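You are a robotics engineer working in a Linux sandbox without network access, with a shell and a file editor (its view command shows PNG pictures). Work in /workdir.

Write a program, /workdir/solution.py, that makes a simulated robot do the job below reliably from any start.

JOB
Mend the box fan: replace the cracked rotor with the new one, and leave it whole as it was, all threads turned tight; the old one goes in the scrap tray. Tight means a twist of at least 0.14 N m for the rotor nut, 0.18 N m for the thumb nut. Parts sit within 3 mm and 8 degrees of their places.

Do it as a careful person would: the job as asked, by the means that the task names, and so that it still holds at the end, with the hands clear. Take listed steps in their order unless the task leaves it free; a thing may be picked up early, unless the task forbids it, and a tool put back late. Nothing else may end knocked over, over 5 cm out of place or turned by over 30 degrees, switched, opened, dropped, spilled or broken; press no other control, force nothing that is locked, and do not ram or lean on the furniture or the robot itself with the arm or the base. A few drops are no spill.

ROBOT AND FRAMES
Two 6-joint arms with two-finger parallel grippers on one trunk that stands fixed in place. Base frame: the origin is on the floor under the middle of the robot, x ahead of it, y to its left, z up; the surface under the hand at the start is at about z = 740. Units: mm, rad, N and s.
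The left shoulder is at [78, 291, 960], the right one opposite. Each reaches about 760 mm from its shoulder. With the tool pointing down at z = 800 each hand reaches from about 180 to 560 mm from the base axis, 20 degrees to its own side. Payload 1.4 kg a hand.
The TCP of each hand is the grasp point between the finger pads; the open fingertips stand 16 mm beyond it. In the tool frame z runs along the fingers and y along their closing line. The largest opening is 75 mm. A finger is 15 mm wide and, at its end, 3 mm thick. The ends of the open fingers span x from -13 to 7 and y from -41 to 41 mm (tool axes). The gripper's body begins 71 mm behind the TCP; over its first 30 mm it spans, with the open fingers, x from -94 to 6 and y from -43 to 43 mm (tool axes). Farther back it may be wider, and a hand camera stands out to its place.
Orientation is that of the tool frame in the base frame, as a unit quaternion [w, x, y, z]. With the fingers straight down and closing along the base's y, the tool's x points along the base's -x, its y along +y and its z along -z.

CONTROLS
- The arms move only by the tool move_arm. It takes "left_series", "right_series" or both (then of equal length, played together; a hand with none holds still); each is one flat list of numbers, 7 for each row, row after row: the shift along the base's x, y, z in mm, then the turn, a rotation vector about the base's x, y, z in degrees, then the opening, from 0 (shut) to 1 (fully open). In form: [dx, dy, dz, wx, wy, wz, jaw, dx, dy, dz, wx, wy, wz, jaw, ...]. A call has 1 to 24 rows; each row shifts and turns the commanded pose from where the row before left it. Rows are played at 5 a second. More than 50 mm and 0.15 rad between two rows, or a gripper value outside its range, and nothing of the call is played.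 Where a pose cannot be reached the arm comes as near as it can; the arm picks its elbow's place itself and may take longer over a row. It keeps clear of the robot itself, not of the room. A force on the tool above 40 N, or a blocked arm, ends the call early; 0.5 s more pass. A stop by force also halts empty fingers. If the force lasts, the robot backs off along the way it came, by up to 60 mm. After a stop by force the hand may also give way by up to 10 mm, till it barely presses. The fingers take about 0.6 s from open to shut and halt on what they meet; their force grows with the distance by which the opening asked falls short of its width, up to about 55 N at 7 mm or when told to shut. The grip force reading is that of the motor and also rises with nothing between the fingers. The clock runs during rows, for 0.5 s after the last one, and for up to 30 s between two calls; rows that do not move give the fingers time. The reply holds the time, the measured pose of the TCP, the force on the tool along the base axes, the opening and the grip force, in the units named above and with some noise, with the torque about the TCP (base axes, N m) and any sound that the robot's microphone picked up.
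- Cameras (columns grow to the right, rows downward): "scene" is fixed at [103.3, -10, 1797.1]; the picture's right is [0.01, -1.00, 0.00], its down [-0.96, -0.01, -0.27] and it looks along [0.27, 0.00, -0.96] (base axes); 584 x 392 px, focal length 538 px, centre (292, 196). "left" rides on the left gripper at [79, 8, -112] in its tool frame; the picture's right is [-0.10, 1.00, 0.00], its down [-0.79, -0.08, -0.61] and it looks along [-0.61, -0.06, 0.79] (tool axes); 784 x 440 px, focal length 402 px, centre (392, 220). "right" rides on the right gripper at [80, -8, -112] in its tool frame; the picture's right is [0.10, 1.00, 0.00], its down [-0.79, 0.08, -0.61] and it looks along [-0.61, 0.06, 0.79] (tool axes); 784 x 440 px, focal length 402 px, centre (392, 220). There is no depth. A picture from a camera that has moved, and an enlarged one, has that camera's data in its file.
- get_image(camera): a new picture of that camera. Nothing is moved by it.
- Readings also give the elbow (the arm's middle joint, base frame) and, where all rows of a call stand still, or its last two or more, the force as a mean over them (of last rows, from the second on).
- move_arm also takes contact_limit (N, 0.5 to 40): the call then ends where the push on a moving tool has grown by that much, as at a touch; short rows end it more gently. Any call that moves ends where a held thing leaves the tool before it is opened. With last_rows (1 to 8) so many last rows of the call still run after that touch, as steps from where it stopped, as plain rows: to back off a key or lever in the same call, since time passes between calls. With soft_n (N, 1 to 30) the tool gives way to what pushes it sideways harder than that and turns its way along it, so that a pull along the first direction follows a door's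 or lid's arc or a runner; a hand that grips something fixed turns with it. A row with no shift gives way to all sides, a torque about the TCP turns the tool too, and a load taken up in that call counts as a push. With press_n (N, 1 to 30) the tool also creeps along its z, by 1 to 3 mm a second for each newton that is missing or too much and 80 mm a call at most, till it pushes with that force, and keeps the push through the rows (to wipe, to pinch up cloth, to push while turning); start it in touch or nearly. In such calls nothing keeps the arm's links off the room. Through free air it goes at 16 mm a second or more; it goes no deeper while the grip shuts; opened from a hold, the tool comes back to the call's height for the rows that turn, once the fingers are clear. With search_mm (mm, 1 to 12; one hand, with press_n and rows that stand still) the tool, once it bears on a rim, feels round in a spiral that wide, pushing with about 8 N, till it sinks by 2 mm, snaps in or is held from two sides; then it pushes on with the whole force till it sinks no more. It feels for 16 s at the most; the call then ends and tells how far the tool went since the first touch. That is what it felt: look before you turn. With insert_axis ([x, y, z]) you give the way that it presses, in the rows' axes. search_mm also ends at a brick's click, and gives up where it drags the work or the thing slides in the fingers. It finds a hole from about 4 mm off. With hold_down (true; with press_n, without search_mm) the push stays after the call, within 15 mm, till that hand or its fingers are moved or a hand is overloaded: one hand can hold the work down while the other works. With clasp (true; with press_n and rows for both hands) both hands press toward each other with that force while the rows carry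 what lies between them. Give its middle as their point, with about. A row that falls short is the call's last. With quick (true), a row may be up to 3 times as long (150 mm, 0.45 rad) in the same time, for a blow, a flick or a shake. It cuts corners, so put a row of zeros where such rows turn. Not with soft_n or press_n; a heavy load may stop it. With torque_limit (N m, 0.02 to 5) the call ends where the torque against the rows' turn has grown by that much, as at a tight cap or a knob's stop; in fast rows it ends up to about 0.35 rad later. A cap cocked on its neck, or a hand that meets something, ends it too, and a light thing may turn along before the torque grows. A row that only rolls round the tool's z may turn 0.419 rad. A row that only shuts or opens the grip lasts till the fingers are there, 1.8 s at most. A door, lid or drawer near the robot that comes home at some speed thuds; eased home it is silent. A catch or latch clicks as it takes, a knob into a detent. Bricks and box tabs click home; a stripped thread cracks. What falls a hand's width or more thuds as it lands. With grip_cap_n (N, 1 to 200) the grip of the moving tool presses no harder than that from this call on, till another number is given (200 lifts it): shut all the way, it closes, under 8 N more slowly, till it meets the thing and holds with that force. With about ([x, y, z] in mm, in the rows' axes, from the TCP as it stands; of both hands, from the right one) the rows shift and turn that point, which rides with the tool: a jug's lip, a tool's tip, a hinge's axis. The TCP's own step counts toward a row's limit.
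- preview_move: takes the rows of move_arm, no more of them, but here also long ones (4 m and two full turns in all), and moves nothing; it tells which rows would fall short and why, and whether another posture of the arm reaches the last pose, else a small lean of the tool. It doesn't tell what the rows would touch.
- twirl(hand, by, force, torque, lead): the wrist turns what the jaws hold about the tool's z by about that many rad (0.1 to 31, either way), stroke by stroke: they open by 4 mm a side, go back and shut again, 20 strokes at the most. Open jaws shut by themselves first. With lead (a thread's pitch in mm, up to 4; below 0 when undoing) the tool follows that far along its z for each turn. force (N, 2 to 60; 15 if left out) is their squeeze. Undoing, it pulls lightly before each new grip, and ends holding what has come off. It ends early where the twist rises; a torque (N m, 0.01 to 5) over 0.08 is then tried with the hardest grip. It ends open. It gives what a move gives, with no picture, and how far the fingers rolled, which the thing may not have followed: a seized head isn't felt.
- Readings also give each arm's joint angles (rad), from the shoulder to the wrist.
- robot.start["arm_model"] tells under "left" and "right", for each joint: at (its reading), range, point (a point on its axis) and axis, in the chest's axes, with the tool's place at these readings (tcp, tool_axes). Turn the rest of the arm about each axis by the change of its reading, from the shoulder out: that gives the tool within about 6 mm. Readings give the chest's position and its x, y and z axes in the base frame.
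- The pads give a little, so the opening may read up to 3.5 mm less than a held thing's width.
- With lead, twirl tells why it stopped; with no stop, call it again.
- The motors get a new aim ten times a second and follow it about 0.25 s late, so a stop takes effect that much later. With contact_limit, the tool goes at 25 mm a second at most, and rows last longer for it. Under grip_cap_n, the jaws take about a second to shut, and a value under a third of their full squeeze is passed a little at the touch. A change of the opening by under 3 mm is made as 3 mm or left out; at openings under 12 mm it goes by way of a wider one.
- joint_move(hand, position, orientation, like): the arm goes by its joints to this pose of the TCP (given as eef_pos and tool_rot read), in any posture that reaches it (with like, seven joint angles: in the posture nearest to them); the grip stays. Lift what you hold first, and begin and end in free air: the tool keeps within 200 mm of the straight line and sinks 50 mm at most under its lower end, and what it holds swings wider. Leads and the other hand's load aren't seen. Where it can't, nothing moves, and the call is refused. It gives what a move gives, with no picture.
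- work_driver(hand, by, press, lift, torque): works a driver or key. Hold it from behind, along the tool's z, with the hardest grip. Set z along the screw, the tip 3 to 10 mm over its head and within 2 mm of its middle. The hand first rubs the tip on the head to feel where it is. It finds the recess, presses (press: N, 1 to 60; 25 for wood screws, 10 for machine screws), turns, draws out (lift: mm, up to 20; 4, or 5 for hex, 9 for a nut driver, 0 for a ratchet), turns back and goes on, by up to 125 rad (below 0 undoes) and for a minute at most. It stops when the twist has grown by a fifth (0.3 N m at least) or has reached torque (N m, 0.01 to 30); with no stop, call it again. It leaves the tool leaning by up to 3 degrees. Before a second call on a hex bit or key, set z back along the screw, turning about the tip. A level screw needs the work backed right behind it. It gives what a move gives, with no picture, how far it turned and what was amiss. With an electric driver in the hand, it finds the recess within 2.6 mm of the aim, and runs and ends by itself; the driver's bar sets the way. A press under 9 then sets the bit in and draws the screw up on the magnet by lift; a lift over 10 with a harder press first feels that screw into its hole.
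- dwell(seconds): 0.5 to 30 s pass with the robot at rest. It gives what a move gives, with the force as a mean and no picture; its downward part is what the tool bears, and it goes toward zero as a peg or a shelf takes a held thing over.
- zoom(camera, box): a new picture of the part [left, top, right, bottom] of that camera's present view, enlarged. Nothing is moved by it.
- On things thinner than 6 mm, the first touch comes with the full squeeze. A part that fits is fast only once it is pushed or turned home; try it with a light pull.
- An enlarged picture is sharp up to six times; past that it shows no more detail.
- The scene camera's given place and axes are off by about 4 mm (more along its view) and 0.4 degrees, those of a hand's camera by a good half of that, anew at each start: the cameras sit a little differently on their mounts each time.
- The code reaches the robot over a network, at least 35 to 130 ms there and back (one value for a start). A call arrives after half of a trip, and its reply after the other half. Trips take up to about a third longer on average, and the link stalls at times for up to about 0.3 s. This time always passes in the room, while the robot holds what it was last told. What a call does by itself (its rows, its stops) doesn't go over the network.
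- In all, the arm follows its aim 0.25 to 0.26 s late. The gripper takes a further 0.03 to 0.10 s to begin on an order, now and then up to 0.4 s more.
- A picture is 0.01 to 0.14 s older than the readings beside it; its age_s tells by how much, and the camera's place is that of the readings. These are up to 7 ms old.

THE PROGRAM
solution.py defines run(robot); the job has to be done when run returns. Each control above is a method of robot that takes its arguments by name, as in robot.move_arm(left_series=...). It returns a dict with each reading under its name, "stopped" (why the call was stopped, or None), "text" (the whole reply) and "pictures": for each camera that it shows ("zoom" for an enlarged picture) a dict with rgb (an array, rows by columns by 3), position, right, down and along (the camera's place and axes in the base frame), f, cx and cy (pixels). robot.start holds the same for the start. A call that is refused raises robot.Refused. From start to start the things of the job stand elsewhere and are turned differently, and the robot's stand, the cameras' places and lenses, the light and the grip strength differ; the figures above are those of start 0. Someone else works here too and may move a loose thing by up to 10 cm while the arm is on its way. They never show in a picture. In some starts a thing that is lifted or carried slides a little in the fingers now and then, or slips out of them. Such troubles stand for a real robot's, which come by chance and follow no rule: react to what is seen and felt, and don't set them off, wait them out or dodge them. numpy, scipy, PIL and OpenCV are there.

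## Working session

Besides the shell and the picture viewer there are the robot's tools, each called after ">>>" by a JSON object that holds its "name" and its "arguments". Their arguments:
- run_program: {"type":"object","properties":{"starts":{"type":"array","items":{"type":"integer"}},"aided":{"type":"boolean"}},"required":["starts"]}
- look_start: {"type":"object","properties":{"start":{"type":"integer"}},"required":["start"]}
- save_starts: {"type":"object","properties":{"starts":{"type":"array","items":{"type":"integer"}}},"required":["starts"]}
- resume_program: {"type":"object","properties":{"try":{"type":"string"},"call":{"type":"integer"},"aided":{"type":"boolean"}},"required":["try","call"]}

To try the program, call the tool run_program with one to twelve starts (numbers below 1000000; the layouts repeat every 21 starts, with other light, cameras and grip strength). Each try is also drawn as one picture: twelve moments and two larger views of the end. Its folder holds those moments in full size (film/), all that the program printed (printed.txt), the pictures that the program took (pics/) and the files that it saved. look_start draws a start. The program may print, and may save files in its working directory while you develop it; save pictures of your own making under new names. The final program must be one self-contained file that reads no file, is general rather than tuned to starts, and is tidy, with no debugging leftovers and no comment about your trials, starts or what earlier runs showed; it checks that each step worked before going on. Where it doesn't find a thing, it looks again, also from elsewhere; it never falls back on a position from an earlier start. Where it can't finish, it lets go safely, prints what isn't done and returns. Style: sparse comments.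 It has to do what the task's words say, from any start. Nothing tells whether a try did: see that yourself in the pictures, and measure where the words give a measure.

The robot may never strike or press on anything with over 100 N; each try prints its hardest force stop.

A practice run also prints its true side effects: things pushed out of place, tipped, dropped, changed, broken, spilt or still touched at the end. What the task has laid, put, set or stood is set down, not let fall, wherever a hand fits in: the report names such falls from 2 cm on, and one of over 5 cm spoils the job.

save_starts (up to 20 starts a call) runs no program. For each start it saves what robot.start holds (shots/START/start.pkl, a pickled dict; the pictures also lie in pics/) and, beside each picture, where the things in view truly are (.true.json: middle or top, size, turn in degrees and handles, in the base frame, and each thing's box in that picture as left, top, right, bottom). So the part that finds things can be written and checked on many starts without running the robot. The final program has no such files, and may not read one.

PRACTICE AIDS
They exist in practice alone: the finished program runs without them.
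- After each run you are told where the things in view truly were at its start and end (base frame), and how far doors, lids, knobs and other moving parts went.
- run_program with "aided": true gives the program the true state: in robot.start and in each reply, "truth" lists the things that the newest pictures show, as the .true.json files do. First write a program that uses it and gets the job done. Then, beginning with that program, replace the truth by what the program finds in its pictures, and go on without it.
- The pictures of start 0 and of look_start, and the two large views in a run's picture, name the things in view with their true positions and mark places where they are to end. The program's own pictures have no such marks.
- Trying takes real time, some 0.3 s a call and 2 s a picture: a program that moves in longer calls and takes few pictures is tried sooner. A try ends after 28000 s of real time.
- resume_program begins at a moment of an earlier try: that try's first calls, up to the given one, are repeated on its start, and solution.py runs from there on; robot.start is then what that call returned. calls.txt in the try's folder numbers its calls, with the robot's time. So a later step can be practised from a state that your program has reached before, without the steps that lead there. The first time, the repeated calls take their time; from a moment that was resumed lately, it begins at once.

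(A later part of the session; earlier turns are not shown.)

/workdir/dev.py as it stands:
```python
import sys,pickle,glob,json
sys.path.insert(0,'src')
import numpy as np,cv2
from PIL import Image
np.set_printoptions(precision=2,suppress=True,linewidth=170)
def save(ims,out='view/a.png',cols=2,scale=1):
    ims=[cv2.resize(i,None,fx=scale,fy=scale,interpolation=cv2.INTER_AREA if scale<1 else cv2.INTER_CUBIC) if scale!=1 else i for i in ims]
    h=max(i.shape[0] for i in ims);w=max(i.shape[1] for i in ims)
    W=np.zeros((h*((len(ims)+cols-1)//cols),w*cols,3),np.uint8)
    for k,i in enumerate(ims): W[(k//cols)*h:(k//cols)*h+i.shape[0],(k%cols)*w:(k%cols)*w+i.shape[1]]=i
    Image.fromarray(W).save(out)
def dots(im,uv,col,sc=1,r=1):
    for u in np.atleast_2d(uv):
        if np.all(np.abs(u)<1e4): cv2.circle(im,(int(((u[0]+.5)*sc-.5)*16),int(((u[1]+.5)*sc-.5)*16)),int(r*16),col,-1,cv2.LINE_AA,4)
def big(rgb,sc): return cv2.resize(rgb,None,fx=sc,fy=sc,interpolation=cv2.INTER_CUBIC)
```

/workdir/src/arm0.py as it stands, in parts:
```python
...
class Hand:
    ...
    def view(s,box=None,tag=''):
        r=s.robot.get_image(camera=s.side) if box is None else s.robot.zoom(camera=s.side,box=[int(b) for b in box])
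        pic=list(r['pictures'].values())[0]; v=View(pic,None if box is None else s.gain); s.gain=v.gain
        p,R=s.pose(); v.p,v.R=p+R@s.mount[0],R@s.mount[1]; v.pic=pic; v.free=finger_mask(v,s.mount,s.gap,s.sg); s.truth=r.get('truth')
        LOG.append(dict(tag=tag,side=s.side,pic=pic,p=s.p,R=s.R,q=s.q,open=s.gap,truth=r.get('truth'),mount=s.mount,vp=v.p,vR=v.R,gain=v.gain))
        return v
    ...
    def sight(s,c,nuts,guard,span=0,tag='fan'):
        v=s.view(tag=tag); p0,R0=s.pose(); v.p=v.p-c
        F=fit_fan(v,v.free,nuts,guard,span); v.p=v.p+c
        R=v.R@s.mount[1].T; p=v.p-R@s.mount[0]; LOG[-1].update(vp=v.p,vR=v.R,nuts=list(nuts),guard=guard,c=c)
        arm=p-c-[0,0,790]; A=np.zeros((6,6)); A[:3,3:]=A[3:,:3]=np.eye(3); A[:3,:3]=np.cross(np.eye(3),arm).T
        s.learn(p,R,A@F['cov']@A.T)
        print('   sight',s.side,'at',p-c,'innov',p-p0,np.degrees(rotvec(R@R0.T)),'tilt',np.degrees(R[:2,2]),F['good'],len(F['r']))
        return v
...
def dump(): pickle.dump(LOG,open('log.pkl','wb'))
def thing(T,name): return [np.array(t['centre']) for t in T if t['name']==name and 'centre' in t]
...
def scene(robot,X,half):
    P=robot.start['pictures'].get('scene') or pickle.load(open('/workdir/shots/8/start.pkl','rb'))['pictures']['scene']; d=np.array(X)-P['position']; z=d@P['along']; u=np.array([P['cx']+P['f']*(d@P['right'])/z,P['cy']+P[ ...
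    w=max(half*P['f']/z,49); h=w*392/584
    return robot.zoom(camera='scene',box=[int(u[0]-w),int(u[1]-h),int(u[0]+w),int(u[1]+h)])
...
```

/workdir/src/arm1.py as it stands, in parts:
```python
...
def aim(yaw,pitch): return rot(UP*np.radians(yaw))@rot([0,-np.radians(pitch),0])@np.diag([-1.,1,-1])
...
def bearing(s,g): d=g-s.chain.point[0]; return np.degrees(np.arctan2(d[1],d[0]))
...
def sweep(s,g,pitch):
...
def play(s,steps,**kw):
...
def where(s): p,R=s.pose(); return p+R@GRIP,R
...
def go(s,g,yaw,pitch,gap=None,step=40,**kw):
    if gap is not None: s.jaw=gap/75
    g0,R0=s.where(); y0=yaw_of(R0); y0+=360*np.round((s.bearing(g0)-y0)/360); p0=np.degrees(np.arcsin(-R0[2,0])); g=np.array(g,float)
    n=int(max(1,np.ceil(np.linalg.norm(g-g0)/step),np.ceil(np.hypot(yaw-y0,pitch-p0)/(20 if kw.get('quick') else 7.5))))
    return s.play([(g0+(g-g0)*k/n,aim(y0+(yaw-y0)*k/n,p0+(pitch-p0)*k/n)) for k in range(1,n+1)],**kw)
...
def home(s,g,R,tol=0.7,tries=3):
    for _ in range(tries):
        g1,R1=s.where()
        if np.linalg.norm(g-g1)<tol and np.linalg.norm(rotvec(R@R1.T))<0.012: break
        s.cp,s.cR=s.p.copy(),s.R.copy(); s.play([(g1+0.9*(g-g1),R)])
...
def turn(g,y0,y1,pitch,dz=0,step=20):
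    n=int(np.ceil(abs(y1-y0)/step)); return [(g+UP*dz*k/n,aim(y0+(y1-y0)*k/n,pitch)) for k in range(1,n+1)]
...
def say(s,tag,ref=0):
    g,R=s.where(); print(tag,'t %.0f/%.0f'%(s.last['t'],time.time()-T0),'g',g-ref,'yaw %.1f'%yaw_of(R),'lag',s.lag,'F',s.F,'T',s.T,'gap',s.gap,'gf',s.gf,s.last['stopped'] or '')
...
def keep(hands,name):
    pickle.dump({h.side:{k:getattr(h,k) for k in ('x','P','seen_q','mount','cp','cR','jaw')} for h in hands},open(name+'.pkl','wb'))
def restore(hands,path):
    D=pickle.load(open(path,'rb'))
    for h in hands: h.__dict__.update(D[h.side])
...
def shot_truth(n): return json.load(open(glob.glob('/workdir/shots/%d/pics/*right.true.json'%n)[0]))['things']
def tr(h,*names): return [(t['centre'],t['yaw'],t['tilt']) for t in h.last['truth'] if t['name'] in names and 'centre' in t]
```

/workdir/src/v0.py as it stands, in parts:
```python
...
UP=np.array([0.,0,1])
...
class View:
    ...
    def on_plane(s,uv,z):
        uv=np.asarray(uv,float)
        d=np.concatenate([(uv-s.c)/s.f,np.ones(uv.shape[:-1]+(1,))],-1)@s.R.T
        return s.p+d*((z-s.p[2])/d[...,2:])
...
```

>>> {"name": "resume_program", "arguments": {"try": "012_start8", "call": 231, "aided": true}}

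```text
start 8: the program ran to its end; ended at 518 s after 28 calls; force stops 0; side effects: bf cracked is still touched; picture: runs/013_start8/film.png
truly, at the start (base frame, mm): new rotor middle [370.0, 128.0, 751.0], turned -102.0 degrees; wire guard middle [358.0, -90.0, 807.0], turned -90.0 degrees; rotor nut middle [358.0, -90.0, 792.0], turned -90.0 degrees; thumb nut middle [301.0, -33.0, 813.0], turned -90.0 degrees; thumb nut middle [415.0, -33.0, 813.0], turned -90.0 degrees; thumb nut middle [301.0, -147.0, 813.0], turned -90.0 degrees; thumb nut middle [415.0, -147.0, 813.0], turned -90.0 degrees; cracked rotor middle [358.0, -90.0, 773.0], turned -90.0 degrees; scrap tray top [418.0, -390.0, 744.0], turned -90.0 degrees; box fan case middle [358.0, -90.0, 781.0], turned -90.0 degrees; scrap tray middle [418.0, -390.0, 757.0], turned -90.0 degrees; box fan leaflet middle [629.0, 19.0, 873.0], turned -86.0 degrees
truly, at the end (base frame, mm): new rotor middle [370.0, 128.0, 751.0], turned -102.0 degrees; wire guard middle [249.0, -374.0, 747.0], turned -90.0 degrees; rotor nut middle [227.0, -175.0, 747.0], turned 153.0 degrees; thumb nut middle [261.0, -241.0, 750.0], turned -13.0 degrees; thumb nut middle [306.0, -243.0, 750.0], turned -6.0 degrees; cracked rotor middle [359.0, -90.0, 823.0], turned -90.0 degrees; box fan case middle [359.0, -90.0, 781.0], turned -90.0 degrees; box fan leaflet middle [629.0, 19.0, 873.0], turned -86.0 degrees; scrap tray middle [418.0, -390.0, 757.0], turned -90.0 degrees
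   sight right at [ -3.9   -1.96 840.88] innov [-0.44  0.37 -0.17] [ 0.08 -0.28 -0.08] tilt [12.33  8.5 ] 189 194
  STOP ["right hand out of reach, approached as far as the arm can: row 3 (row 3: the arm would meet the robot's body; short by 12.0 mm and 0.0 rad)", "right joints allow a turn about the tool's z of: [2.269, -0.873]"]
  STOP ["right hand out of reach, approached as far as the arm can: row 1 (row 1: the arm would meet the robot's body; short by 3.0 mm and 0.0 rad)", "right joints allow a turn about the tool's z of: [2.269, -0.873]"]
down t 502/52 g [ -1.17  -1.29 771.29] yaw 35.3 lag [0. 0. 0.] F [-0.6  0.2  1.3] T [-0.03  0.03 -0.01] gap 25.8 gf 35.0 
[([227.0, -175.0, 747.0], 153.0, 0)]
   sight right at [ -3.01  -1.2  860.98] innov [-0.51  1.51  0.71] [-0.38 -0.05  0.01] tilt [12.1   8.54] 179 187
   sight right at [ -4.05  -2.71 825.02] innov [-0.4   0.37  0.05] [ 0.02 -0.02  0.03] tilt [12.06  8.73] 202 215
   sight right at [ -1.78  -2.27 793.61] innov [ 0.51 -0.65 -0.3 ] [ 0.01 -0.08 -0.16] tilt [12.12  8.7 ] 172 217
hub t 510/62 g [-0.03  0.21 -0.61] yaw 35.1 lag [-0.18  0.25 -0.64] F [ 1.8 -0.2 -0.6] T [0.01 0.03 0.  ] gap 52.0 gf 0.1 
grip t 511/64 g [-0.26  0.44 -0.67] yaw 35.1 lag [-0.31  0.35 -0.48] F [-0.9  0.3 -0.2] T [ 0.03 -0.01 -0.01] gap 34.3 gf 45.7 
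lift t 512/65 g [-0.66  0.13  2.53] yaw 35.1 lag [-0.64  0.15 -1.47] F [ 0.5 -0.5 -2. ] T [ 0.05  0.03 -0.02] gap 34.3 gf 46.1 
[([358.0, -90.0, 776.0], -90.0, 0), ([359.0, -90.0, 781.0], -90.0, 0)]
lift t 513/66 g [0.01 0.11 7.62] yaw 34.9 lag [ 0.05  0.14 -0.36] F [-1.9 -2.  -1.1] T [ 0.06 -0.04 -0.01] gap 34.3 gf 45.8 
[([359.0, -90.0, 781.0], -90.0, 0), ([359.0, -90.0, 781.0], -90.0, 0)]
lift t 514/67 g [ 0.37  0.16 13.56] yaw 35.3 lag [ 0.33  0.13 -0.46] F [ 3.8  3.1 -1.7] T [ 0.03 -0.06 -0.03] gap 34.3 gf 46.3 
[([359.0, -90.0, 787.0], -90.0, 0), ([359.0, -90.0, 781.0], -90.0, 0)]
lift t 515/69 g [-0.49 -0.08 20.35] yaw 35.5 lag [-0.49 -0.09 -1.65] F [ 0.8  0.7 -2.5] T [ 0.01 -0.04  0.  ] gap 34.3 gf 45.8 
[([358.0, -90.0, 794.0], -90.0, 0), ([359.0, -90.0, 781.0], -90.0, 0)]
lift t 516/70 g [ 0.29  0.39 31.76] yaw 35.5 lag [ 0.28  0.4  -0.24] F [ 0.8  0.  -2.4] T [ 0.06 -0.03  0.  ] gap 34.3 gf 46.0 
[([359.0, -90.0, 805.0], -90.0, 0), ([359.0, -90.0, 781.0], -90.0, 0)]
lift t 518/72 g [-0.04  0.07 49.38] yaw 35.5 lag [-0.06  0.07 -0.63] F [ 1.4  0.2 -1.6] T [-0.02 -0.06 -0.04] gap 34.3 gf 46.0 
[([359.0, -90.0, 823.0], -90.0, 0), ([359.0, -90.0, 781.0], -90.0, 0)]
```

```bash
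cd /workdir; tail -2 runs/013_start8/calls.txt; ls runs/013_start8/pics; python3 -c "
from dev import *
A=pickle.load(open('runs/013_start8/log.pkl','rb'))
for i,l in enumerate(A): print(i,l['tag'],l['side'],l['p'],l['open'])
ims=[A[i]['pic']['rgb'] for i in (0,1,4,5,6,7)]
ims+=[np.array(Image.open(f).convert('RGB')) for f in sorted(glob.glob('runs/013_start8/pics/*zoom.png')) if Image.open(f).size[0]==584]
save(ims)
"
```

```text
258 518.1 s get_image
259 518.2 s zoom
278_zoom.json
278_zoom.png
279_right.json
279_right.png
280_zoom.json
280_zoom.png
281_zoom.json
281_zoom.png
288_right.json
288_right.png
291_right.json
291_right.png
294_right.json
294_right.png
295_zoom.json
295_zoom.png
297_right.json
297_right.png
306_right.json
306_right.png
307_zoom.json
307_zoom.png
0 held right [358.1 -89.5 841.6] 25.8
1 z right [358.1 -89.5 841.6] 25.8
2 parked right [ 228.  -175.8  799.1] 42.2
3 fan right [359.3 -90.2 860.8] 52.0
4 fan right [358.5 -91.5 825.1] 52.0
5 z right [358.5 -91.5 825.1] 52.0
6 fan right [360.2 -90.4 794. ] 52.0
7 held right [358.8 -90.3 842.7] 34.3
```

View /workdir/view/a.png

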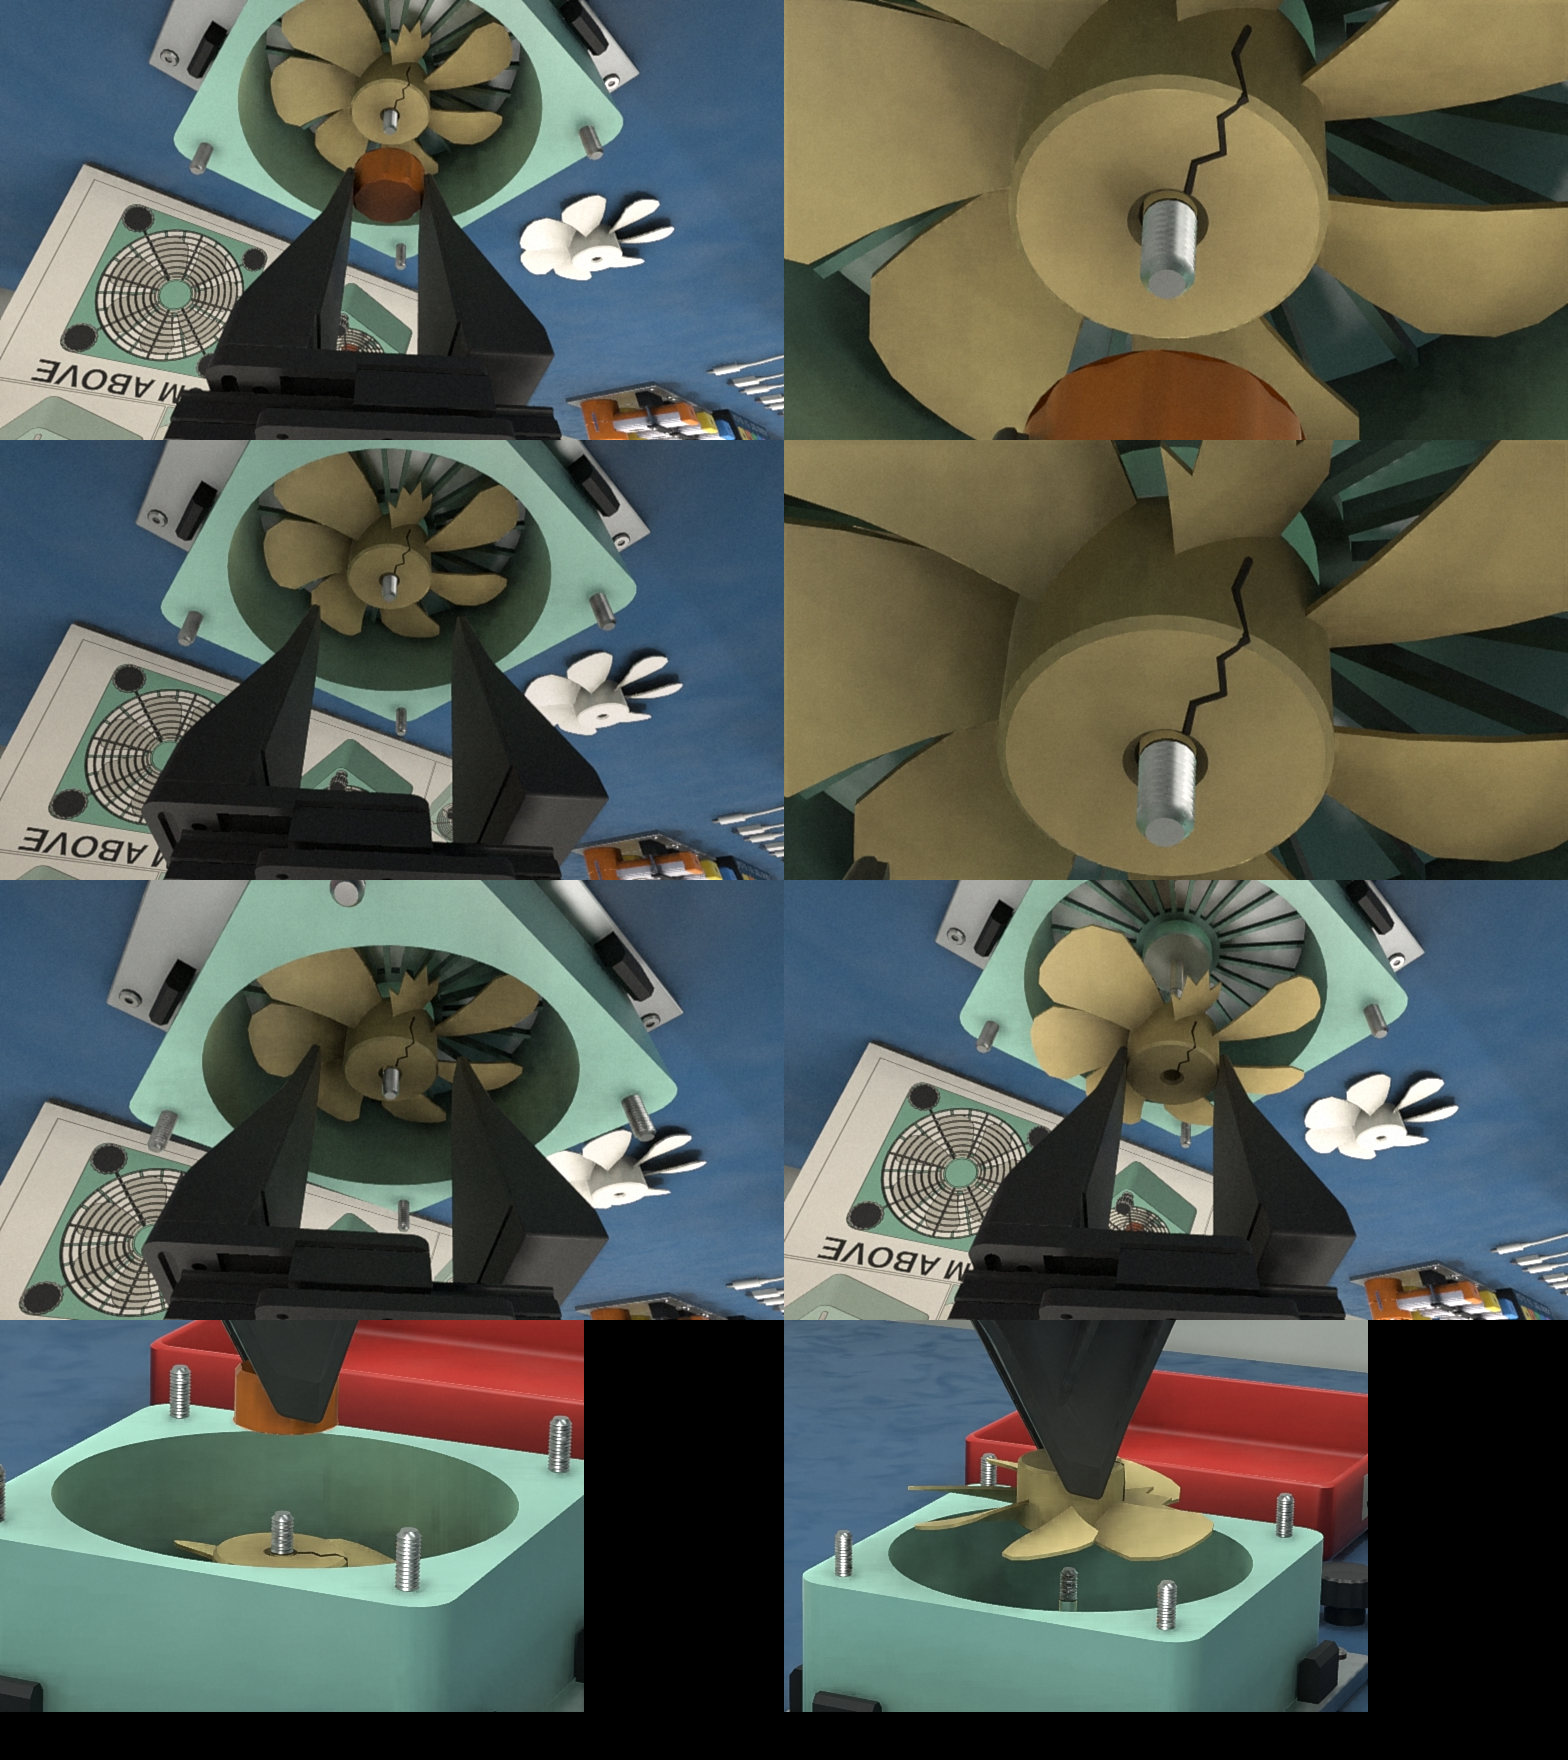

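```bash
cd /workdir && cat > src/exp.py <<'E'
def run(robot):
  try:
    h=Hand(robot,'right'); restore([h],'/workdir/runs/013_start8/s1.pkl')
    c=thing(shot_truth(8),'box fan case')[0]*[1,1,0]
    mid=h.bearing(c); pitch=15
    s=c+[60,-300,0]
    h.go(c+[0,0,860],mid,pitch); h.go(s+[0,0,860],0,pitch); h.view(tag='overtray'); h.go(s+[0,0,775],0,pitch); h.go(s+[0,0,766],0,pitch,step=4); h.say('down',s); print(tr(h,'cracked rotor'))
    h.play([55]); h.go(s+[0,0,830],0,pitch); h.view(tag='parked'); print(tr(h,'cracked rotor')); h.go(s+[0,0,870],0,pitch)
    h.go(c+[0,0,870],mid,pitch)
    for y in (-60,60,0):
        h.go(c+[0,0,830],mid+y,pitch); h.sight(c,[],False,20); h.view([314,50,470,138],tag='z')
    n=np.array([370,128,0.]); yn=h.bearing(n); pitch=20; print(h.sweep(n+[0,0,762],pitch))
    h.go(c+[0,0,870],mid,pitch); h.go(n+[0,0,870],yn,pitch); h.go(n+[0,0,800],yn,pitch); h.view(tag='new'); h.view([294,40,490,150],tag='z'); h.say('over',n); keep([h],'s0')
  finally: dump()
E
cat src/v0.py src/arm0.py src/arm1.py src/exp.py > solution.py
```

```text
(no output)
```

>>> {"name": "resume_program", "arguments": {"try": "013_start8", "call": 259, "aided": true}}

```text
start 8: the program ran to its end; ended at 542 s after 24 calls; force stops 0; side effects: none; picture: runs/014_start8/film.png
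truly, at the start (base frame, mm): new rotor middle [370.0, 128.0, 751.0], turned -102.0 degrees; wire guard middle [358.0, -90.0, 807.0], turned -90.0 degrees; rotor nut middle [358.0, -90.0, 792.0], turned -90.0 degrees; thumb nut middle [301.0, -33.0, 813.0], turned -90.0 degrees; thumb nut middle [415.0, -33.0, 813.0], turned -90.0 degrees; thumb nut middle [301.0, -147.0, 813.0], turned -90.0 degrees; thumb nut middle [415.0, -147.0, 813.0], turned -90.0 degrees; cracked rotor middle [358.0, -90.0, 773.0], turned -90.0 degrees; scrap tray top [418.0, -390.0, 744.0], turned -90.0 degrees; box fan case middle [358.0, -90.0, 781.0], turned -90.0 degrees; scrap tray middle [418.0, -390.0, 757.0], turned -90.0 degrees; box fan leaflet middle [629.0, 19.0, 873.0], turned -86.0 degrees
truly, at the end (base frame, mm): new rotor middle [370.0, 128.0, 751.0], turned -102.0 degrees; wire guard middle [249.0, -374.0, 747.0], turned -90.0 degrees; rotor nut middle [227.0, -175.0, 747.0], turned 153.0 degrees; thumb nut middle [261.0, -241.0, 750.0], turned -13.0 degrees; thumb nut middle [306.0, -243.0, 750.0], turned -6.0 degrees; cracked rotor middle [419.0, -387.0, 755.0], turned -125.0 degrees; box fan case middle [359.0, -90.0, 781.0], turned -90.0 degrees; box fan leaflet middle [629.0, 19.0, 873.0], turned -86.0 degrees
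down t 524/27 g [ -0.05   0.09 765.95] yaw 0.1 lag [-0.07  0.06 -0.08] F [0.4 0.4 1.4] T [ 0.    0.05 -0.07] gap 34.3 gf 46.0 
[([419.0, -386.0, 758.0], -125.0, 1)]
[([419.0, -387.0, 755.0], -125.0, 0)]
   sight right at [ -3.2    2.12 841.01] innov [-0.03  1.27  0.2 ] [ 0.09  0.07 -0.24] tilt [13.08 -6.17] 192 193
   sight right at [  0.14  -4.91 839.21] innov [-0.31 -0.34  0.21] [-0.34 -0.06 -0.52] tilt [-1.01 14.23] 167 169
   sight right at [ -2.72  -3.47 838.5 ] innov [ 0.4  -0.76 -0.3 ] [-0.14  0.12 -0.18] tilt [11.93  8.19] 192 201
[np.float64(-23.922139774069407), np.float64(132.07786022593058)]
over t 542/49 g [  1.09  -0.91 800.62] yaw 53.6 lag [ 1.02 -0.96  0.59] F [-0.7 -0.2  1.9] T [-0.08  0.02  0.  ] gap 54.4 gf 0.0
```

```bash
cd /workdir && tail -1 runs/014_start8/calls.txt; python3 -c "
from dev import *
A=pickle.load(open('runs/014_start8/log.pkl','rb'))
for i,l in enumerate(A): print(i,l['tag'],l['side'],l['p'],l['open'])
ims=[A[i]['pic']['rgb'] for i in (1,3,5,7,6,8,9)]
save(ims)
"
```

```text
283 542.5 s zoom
0 overtray right [ 414.7 -386.5  874.6] 34.3
1 parked right [ 413.1 -388.   837.4] 54.4
2 fan right [357.9 -87.7 841.2] 54.4
3 z right [357.9 -87.7 841.2] 54.4
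4 fan right [362.5 -91.6 839.2] 54.4
5 z right [362.5 -91.6 839.2] 54.4
6 fan right [359.  -91.1 838.9] 54.4
7 z right [359.  -91.1 838.9] 54.4
8 new right [372.9 126.8 809.6] 54.4
9 z right [372.9 126.8 809.6] 54.4
```

View /workdir/view/a.png

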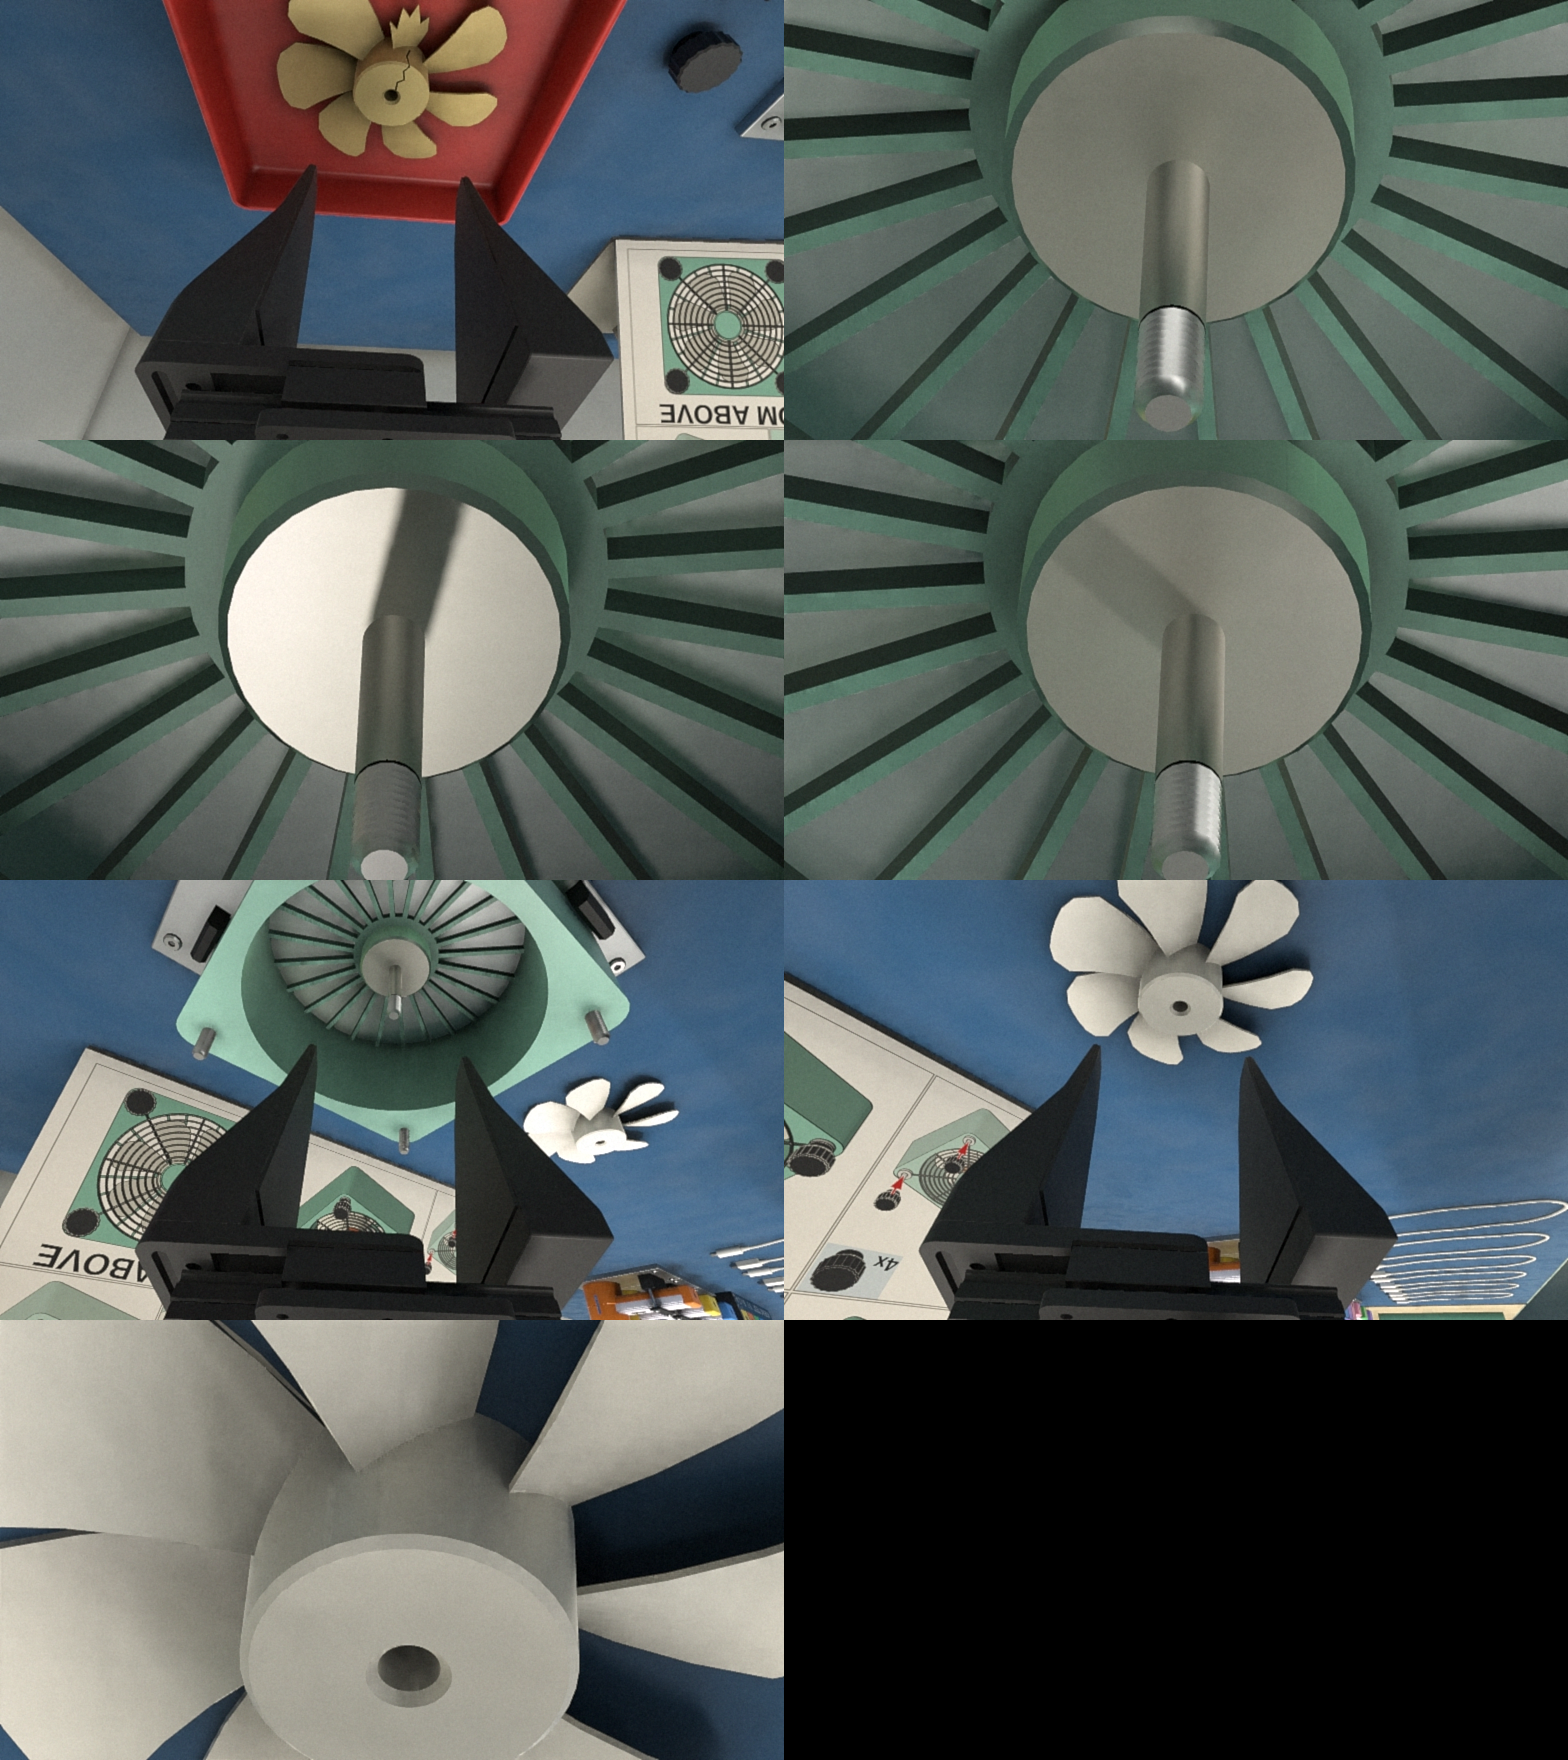

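```bash
cd /workdir; cat src/v0.py > /tmp/v.py; python3 -c "
from dev import *
from v0 import *
A=pickle.load(open('runs/014_start8/log.pkl','rb'))
l=A[9]; v=View(l['pic'],l['gain']); v.p,v.R=l['vp'],l['vR']
for z in (760,762,764): print(v.on_plane([408.5,356],z), np.linalg.norm(v.on_plane([240,346],z-1)-v.on_plane([579,346],z-1)), np.linalg.norm(v.on_plane([365,356],z)-v.on_plane([452,356],z)), np.linalg.norm(v.on_plane([378,349],z-1.3)-v.on_plane([440,349],z-1.3)))
l=A[3]; v=View(l['pic'],l['gain']); v.p,v.R=A[2]['vp'],A[2]['vR']
for z in (793,794,795,796): print(v.on_plane([1169-784,412],z))
print(np.linalg.norm(v.on_plane([1147-784,412],795)-v.on_plane([1191-784,412],795)),np.linalg.norm(v.on_plane([1136-784,390],793)-v.on_plane([1203-784,390],793)))
A=pickle.load(open('runs/013_start8/log.pkl','rb'))
l=A[5]; v=View(l['pic'],l['gain']); v.p,v.R=A[4]['vp'],A[4]['vR']
for z in (783,784,785): print(v.on_plane([1166-784,763-440],z),np.linalg.norm(v.on_plane([999-784,310],z-1)-v.on_plane([1334-784,310],z-1)))
"

```

```text
[372.99 133.8  760.  ] 37.60328959295141 9.646316071600644 6.908349431585438
[371.92 132.09 762.  ] 37.02229774626444 9.496114748221034 6.801858372648512
[370.84 130.38 764.  ] 36.44130589957737 9.345913424841411 6.695367313711501
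[360.74 -90.67 793.  ]
[359.96 -90.36 794.  ]
[359.18 -90.05 795.  ]
[358.4  -89.75 796.  ]
3.8158222933512635 5.831066109674709
[359.38 -89.07 783.  ] 35.99064280045839
[358.68 -89.63 784.  ] 35.719313311791126
[357.99 -90.18 785.  ] 35.447983823123884
```

```bash
cd /workdir && cat > src/exp.py <<'E'
def run(robot):
  try:
    h=Hand(robot,'right'); restore([h],'/workdir/runs/014_start8/s0.pkl')
    c=thing(shot_truth(8),'box fan case')[0]*[1,1,0]
    mid=h.bearing(c); pitch=20
    g=np.array([369.5,128.2,766.2]); yn=h.bearing(g)
    h.go(g,yn,pitch,step=8); h.home(g,aim(yn,pitch)); h.view(tag='at'); h.play([30]); h.say('grip',g); h.go(g+UP*30,yn,pitch); h.go(g+UP*90,yn,pitch); h.view(tag='held'); h.view([294,100,490,210],tag='z'); print(tr(h,'new rotor'))
    h.go(c+[0,0,856],mid,pitch); h.sight(c,[],False,20); h.view([294,100,490,210],tag='z'); print(tr(h,'new rotor'))
    g=c+[0.7,0,783.7]
    h.go(g+UP*40,mid,pitch); h.sight(c,[],False); h.home(g+UP*40,aim(mid,pitch)); h.say('over',g); print(tr(h,'new rotor','box fan case')); keep([h],'s0')
    for dz in (35,32,29,25,20,14,8,3,0,-1):
        h.go(g+UP*dz,mid,pitch,step=3,contact_limit=10); h.say('down',g); print(tr(h,'new rotor','box fan case'))
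        if h.last['stopped']: return
    h.play([52]); h.go(g+UP*50,mid,pitch); h.sight(c,[],False); print(tr(h,'new rotor','box fan case'))
    s=np.array([227,-175,0.]); h.go(c+[0,0,860],mid,15); h.go(s+[20,0,860],mid,15); h.go(s+[0,0,785],mid,15); h.view(tag='nut'); h.view([294,40,490,150],tag='z'); keep([h],'s1')
  finally: dump()
E
cat src/v0.py src/arm0.py src/arm1.py src/exp.py > solution.py
```

```text
(no output)
```

>>> {"name": "resume_program", "arguments": {"try": "014_start8", "call": 283, "aided": true}}

```text
start 8: the program ran to its end; ended at 568 s after 33 calls; force stops 0; side effects: none; picture: runs/015_start8/film.png
truly, at the start (base frame, mm): new rotor middle [370.0, 128.0, 751.0], turned -102.0 degrees; wire guard middle [358.0, -90.0, 807.0], turned -90.0 degrees; rotor nut middle [358.0, -90.0, 792.0], turned -90.0 degrees; thumb nut middle [301.0, -33.0, 813.0], turned -90.0 degrees; thumb nut middle [415.0, -33.0, 813.0], turned -90.0 degrees; thumb nut middle [301.0, -147.0, 813.0], turned -90.0 degrees; thumb nut middle [415.0, -147.0, 813.0], turned -90.0 degrees; cracked rotor middle [358.0, -90.0, 773.0], turned -90.0 degrees; scrap tray top [418.0, -390.0, 744.0], turned -90.0 degrees; box fan case middle [358.0, -90.0, 781.0], turned -90.0 degrees; scrap tray middle [418.0, -390.0, 757.0], turned -90.0 degrees; box fan leaflet middle [629.0, 19.0, 873.0], turned -86.0 degrees
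truly, at the end (base frame, mm): new rotor middle [359.0, -90.0, 773.0], turned -121.0 degrees; wire guard middle [249.0, -374.0, 747.0], turned -90.0 degrees; rotor nut middle [227.0, -175.0, 747.0], turned 153.0 degrees; thumb nut middle [350.0, -243.0, 750.0], turned -35.0 degrees; thumb nut middle [394.0, -243.0, 750.0], turned -26.0 degrees; thumb nut middle [261.0, -241.0, 750.0], turned -13.0 degrees; thumb nut middle [306.0, -243.0, 750.0], turned -6.0 degrees; cracked rotor middle [419.0, -387.0, 755.0], turned -125.0 degrees; box fan case middle [359.0, -90.0, 781.0], turned -90.0 degrees; scrap tray middle [418.0, -390.0, 757.0], turned -90.0 degrees; box fan leaflet middle [629.0, 19.0, 873.0], turned -86.0 degrees
], -122.0, 0)]
   sight right at [ -4.37  -3.59 834.46] innov [-0.56  0.85  0.69] [-0.06  0.19  0.35] tilt [16.01 11.4 ] 166 180
over t 552/41 g [ 0.22 -0.28 39.89] yaw 35.4 lag [ 0.33 -0.21 -0.29] F [-3.9 -1.9  0.4] T [ 0.02 -0.03 -0.04] gap 34.3 gf 40.4 
[([360.0, -90.0, 813.0], -121.0, 1), ([359.0, -90.0, 781.0], -90.0, 0)]
down t 553/42 g [ 0.21  0.72 35.58] yaw 35.5 lag [0.24 0.73 0.59] F [-1.5 -0.6  0.5] T [-0.01 -0.01 -0.02] gap 34.3 gf 41.0 
[([360.0, -89.0, 808.0], -121.0, 1), ([359.0, -90.0, 781.0], -90.0, 0)]
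down t 554/44 g [ 0.03  0.73 32.59] yaw 35.5 lag [0.05 0.74 0.59] F [-3.1 -1.8  0.8] T [-0.05  0.04  0.03] gap 34.3 gf 40.8 
[([360.0, -90.0, 805.0], -121.0, 0), ([359.0, -90.0, 781.0], -90.0, 0)]
down t 555/46 g [-0.92  0.19 29.55] yaw 35.1 lag [-0.84  0.25  0.59] F [-1.6 -1.2  1.6] T [-0.07  0.    0.01] gap 34.3 gf 40.3 
[([359.0, -90.0, 802.0], -121.0, 0), ([359.0, -90.0, 781.0], -90.0, 0)]
down t 556/48 g [-0.62  0.19 25.44] yaw 35.2 lag [-0.53  0.26  0.49] F [-0.4  1.2  1. ] T [0.   0.04 0.03] gap 34.3 gf 40.2 
[([359.0, -90.0, 798.0], -121.0, 0), ([359.0, -90.0, 781.0], -90.0, 0)]
down t 557/50 g [-1.03 -0.05 20.09] yaw 35.1 lag [-1.01 -0.03  0.1 ] F [0.4 0.6 1. ] T [-0.02  0.04  0.02] gap 34.3 gf 41.1 
[([359.0, -90.0, 793.0], -121.0, 0), ([359.0, -90.0, 781.0], -90.0, 0)]
down t 558/53 g [-1.23  0.53 14.68] yaw 35.1 lag [-1.19  0.58  0.7 ] F [ 0.  -0.5  0.7] T [-0.02  0.08  0.02] gap 34.3 gf 40.4 
[([359.0, -90.0, 788.0], -121.0, 0), ([359.0, -90.0, 781.0], -90.0, 0)]
down t 560/55 g [-0.82  0.14  8.38] yaw 35.0 lag [-0.77  0.2   0.41] F [-0.8 -2.1  1.1] T [ 0.    0.04 -0.03] gap 34.3 gf 40.7 
[([359.0, -90.0, 781.0], -121.0, 0), ([359.0, -90.0, 781.0], -90.0, 0)]
down t 561/58 g [-0.59 -0.33  3.69] yaw 35.0 lag [-0.56 -0.29  0.71] F [-1.7  0.   2.2] T [-0.01  0.11  0.  ] gap 34.3 gf 40.5 
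[([359.0, -90.0, 777.0], -121.0, 0), ([359.0, -90.0, 781.0], -90.0, 0)]
down t 562/61 g [-0.57 -0.32 -0.  ] yaw 35.0 lag [-0.55 -0.29  0.02] F [-0.8 -1.2  4.7] T [-0.08  0.05 -0.04] gap 34.3 gf 40.3 
[([359.0, -90.0, 773.0], -121.0, 0), ([359.0, -90.0, 781.0], -90.0, 0)]
down t 562/63 g [-0.58 -0.52 -0.2 ] yaw 35.1 lag [-0.55 -0.48  0.82] F [1.1 0.9 6.6] T [-0.14  0.12 -0.04] gap 34.3 gf 40.4 
[([359.0, -90.0, 773.0], -121.0, 0), ([359.0, -90.0, 781.0], -90.0, 0)]
   sight right at [ -0.92  -1.06 838.41] innov [ 0.21 -0.68 -0.75] [-0.14  0.3   0.01] tilt [16.27 11.6 ] 178 184
[([359.0, -90.0, 773.0], -121.0, 0), ([359.0, -90.0, 781.0], -90.0, 0)]
```

```bash
cd /workdir && tail -1 runs/015_start8/calls.txt; head -c 1500 runs/015_start8/printed.txt; python3 -c "
from dev import *
A=pickle.load(open('runs/015_start8/log.pkl','rb'))
for i,l in enumerate(A): print(i,l['tag'],l['side'],l['p'],l['open'])
ims=[l['pic']['rgb'] for l in A[1:]]
save(ims,scale=0.8)
"
```

```text
316 567.8 s zoom
grip t 547/29 g [-0.13  0.45 -0.7 ] yaw 54.2 lag [-0.16  0.39 -0.45] F [-1.1 -0.7  0.6] T [ 0.01 -0.04 -0.06] gap 34.3 gf 40.6 
[([372.0, 127.0, 839.0], -102.0, 0)]
   sight right at [ -5.67  -5.01 866.02] innov [-0.79  0.26 -0.6 ] [-0.27 -0.34 -0.35] tilt [16.33 10.53] 91 105
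[([358.0, -93.0, 846.0], -122.0, 0)]
   sight right at [ -4.37  -3.59 834.46] innov [-0.56  0.85  0.69] [-0.06  0.19  0.35] tilt [16.01 11.4 ] 166 180
over t 552/41 g [ 0.22 -0.28 39.89] yaw 35.4 lag [ 0.33 -0.21 -0.29] F [-3.9 -1.9  0.4] T [ 0.02 -0.03 -0.04] gap 34.3 gf 40.4 
[([360.0, -90.0, 813.0], -121.0, 1), ([359.0, -90.0, 781.0], -90.0, 0)]
down t 553/42 g [ 0.21  0.72 35.58] yaw 35.5 lag [0.24 0.73 0.59] F [-1.5 -0.6  0.5] T [-0.01 -0.01 -0.02] gap 34.3 gf 41.0 
[([360.0, -89.0, 808.0], -121.0, 1), ([359.0, -90.0, 781.0], -90.0, 0)]
down t 554/44 g [ 0.03  0.73 32.59] yaw 35.5 lag [0.05 0.74 0.59] F [-3.1 -1.8  0.8] T [-0.05  0.04  0.03] gap 34.3 gf 40.8 
[([360.0, -90.0, 805.0], -121.0, 0), ([359.0, -90.0, 781.0], -90.0, 0)]
down t 555/46 g [-0.92  0.19 29.55] yaw 35.1 lag [-0.84  0.25  0.59] F [-1.6 -1.2  1.6] T [-0.07  0.    0.01] gap 34.3 gf 40.3 
[([359.0, -90.0, 802.0], -121.0, 0), ([359.0, -90.0, 781.0], -90.0, 0)]
down t 556/48 g [-0.62  0.19 25.44] yaw 35.2 lag [-0.53  0.26  0.49] F [-0.4  1.2  1. ] T [0.   0.04 0.03] gap 34.3 gf 40.2 
[([359.0, -90.0, 798.0], -121.0, 0), ([359.0, -90.0, 781.0], -90.0, 0)]
down t 557/50 g [-1.03 -0.05 20.09] yaw 35.1 lag [-1.01 -0.03  0.1 ] F [0.4 0.6 0 at right [371.7 128.1 774.7] 54.4
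1 held right [371.4 127.8 862.8] 34.3
2 z right [371.4 127.8 862.8] 34.3
3 fan right [356.9 -92.9 867. ] 34.3
4 z right [356.9 -92.9 867. ] 34.3
5 fan right [358.2 -91.9 834.5] 34.3
6 fan right [361.5 -88.7 839.4] 51.3
7 nut right [ 228.9 -174.6  796.3] 51.3
8 z right [ 228.9 -174.6  796.3] 51.3
```

View /workdir/view/a.png

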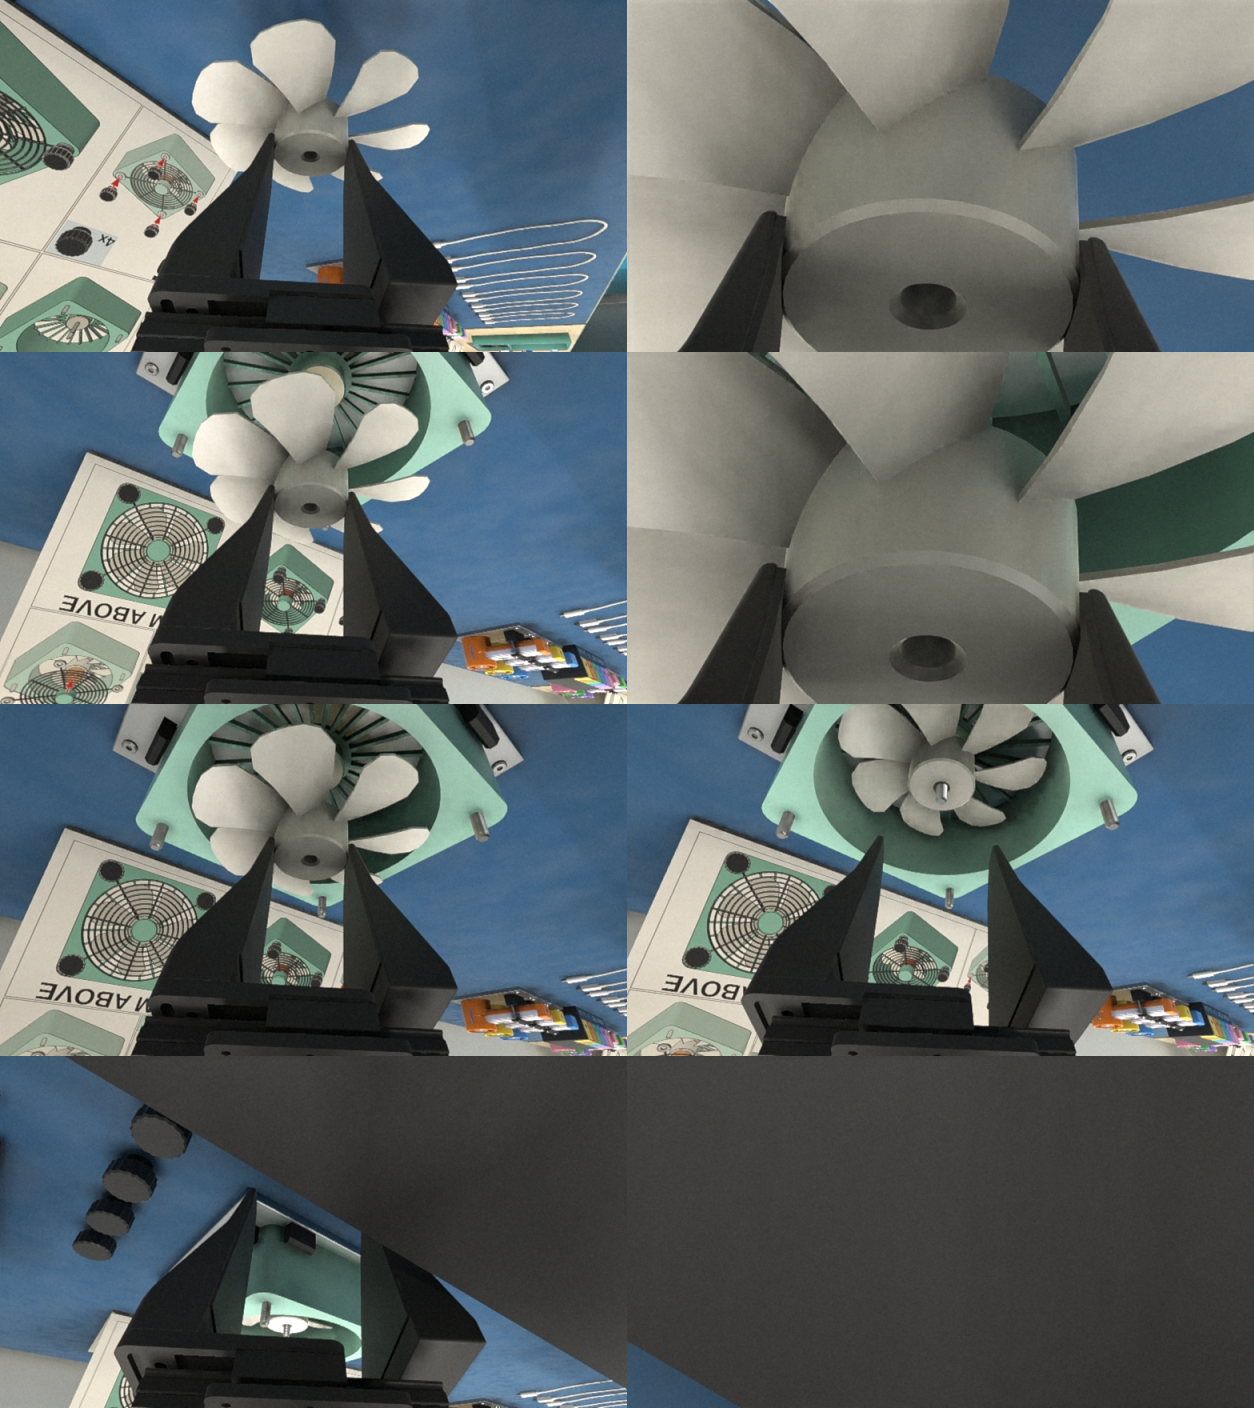

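```bash
cd /workdir; cat > src/exp.py <<'E'
def run(robot):
  try:
    h=Hand(robot,'right'); restore([h],'/workdir/runs/015_start8/s1.pkl'); h.cp,h.cR=h.p.copy(),h.R.copy()
    c=thing(shot_truth(8),'box fan case')[0]*[1,1,0]
    mid=h.bearing(c); pitch=15
    s=np.array([227.4,-175,0.]); h.go(s+[10,0,800],mid,15); h.go(s+[0,0,790],90,15); h.view(tag='nut'); h.view([294,40,490,150],tag='z'); scene(robot,[150,-200,800],250)
    g=s+[0,0,750]; h.go(g,90,15,step=8); h.home(g,aim(90,15)); h.view(tag='nut'); h.play([22]); h.say('grip',g); h.go(s+[0,0,860],90,15); h.go(c+[0,0,860],mid,15)
    g=c+[0.7,0,801]
    h.go(g+UP*20,mid,pitch); h.sight(c,[],False,20); h.view([294,60,490,170],tag='z'); h.home(g+UP*12,aim(mid,pitch)); print(tr(h,'rotor nut','box fan case')); keep([h],'s0')
    for dz in (8,5,2,0,-1,-2):
        h.go(g+UP*dz,mid,pitch,step=3,contact_limit=10); h.say('down',g); print(tr(h,'rotor nut','box fan case'))
        if h.last['stopped']: break
    y0,y1=h.sweep(g,pitch); g=h.where()[0]*[0,0,1]+g*[1,1,0]; cur=mid; done=0
    h.play(turn(g-UP*0.5,mid,y0,pitch,-0.3,21),quick=True); cur=y0; done=mid-y0; g=g-UP*0.3; print('  ',done,tr(h,'rotor nut'))
    for i in range(8):
        dz=-(y1-y0)/360
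        h.play([35]+turn(g,cur,y1,pitch,0,23)+[None]+[22]+turn(g,y1,y0,pitch,dz,21),quick=True,torque_limit=0.3); cur=y0
        g=g+UP*dz; done+=y1-y0
        h.say('turn',g); print('  ',done,tr(h,'rotor nut','box fan case')); keep([h],'t%d'%i)
        if h.last['stopped']: break
  finally: dump()
E
cat src/v0.py src/arm0.py src/arm1.py src/exp.py > solution.py
```

```text
(no output)
```

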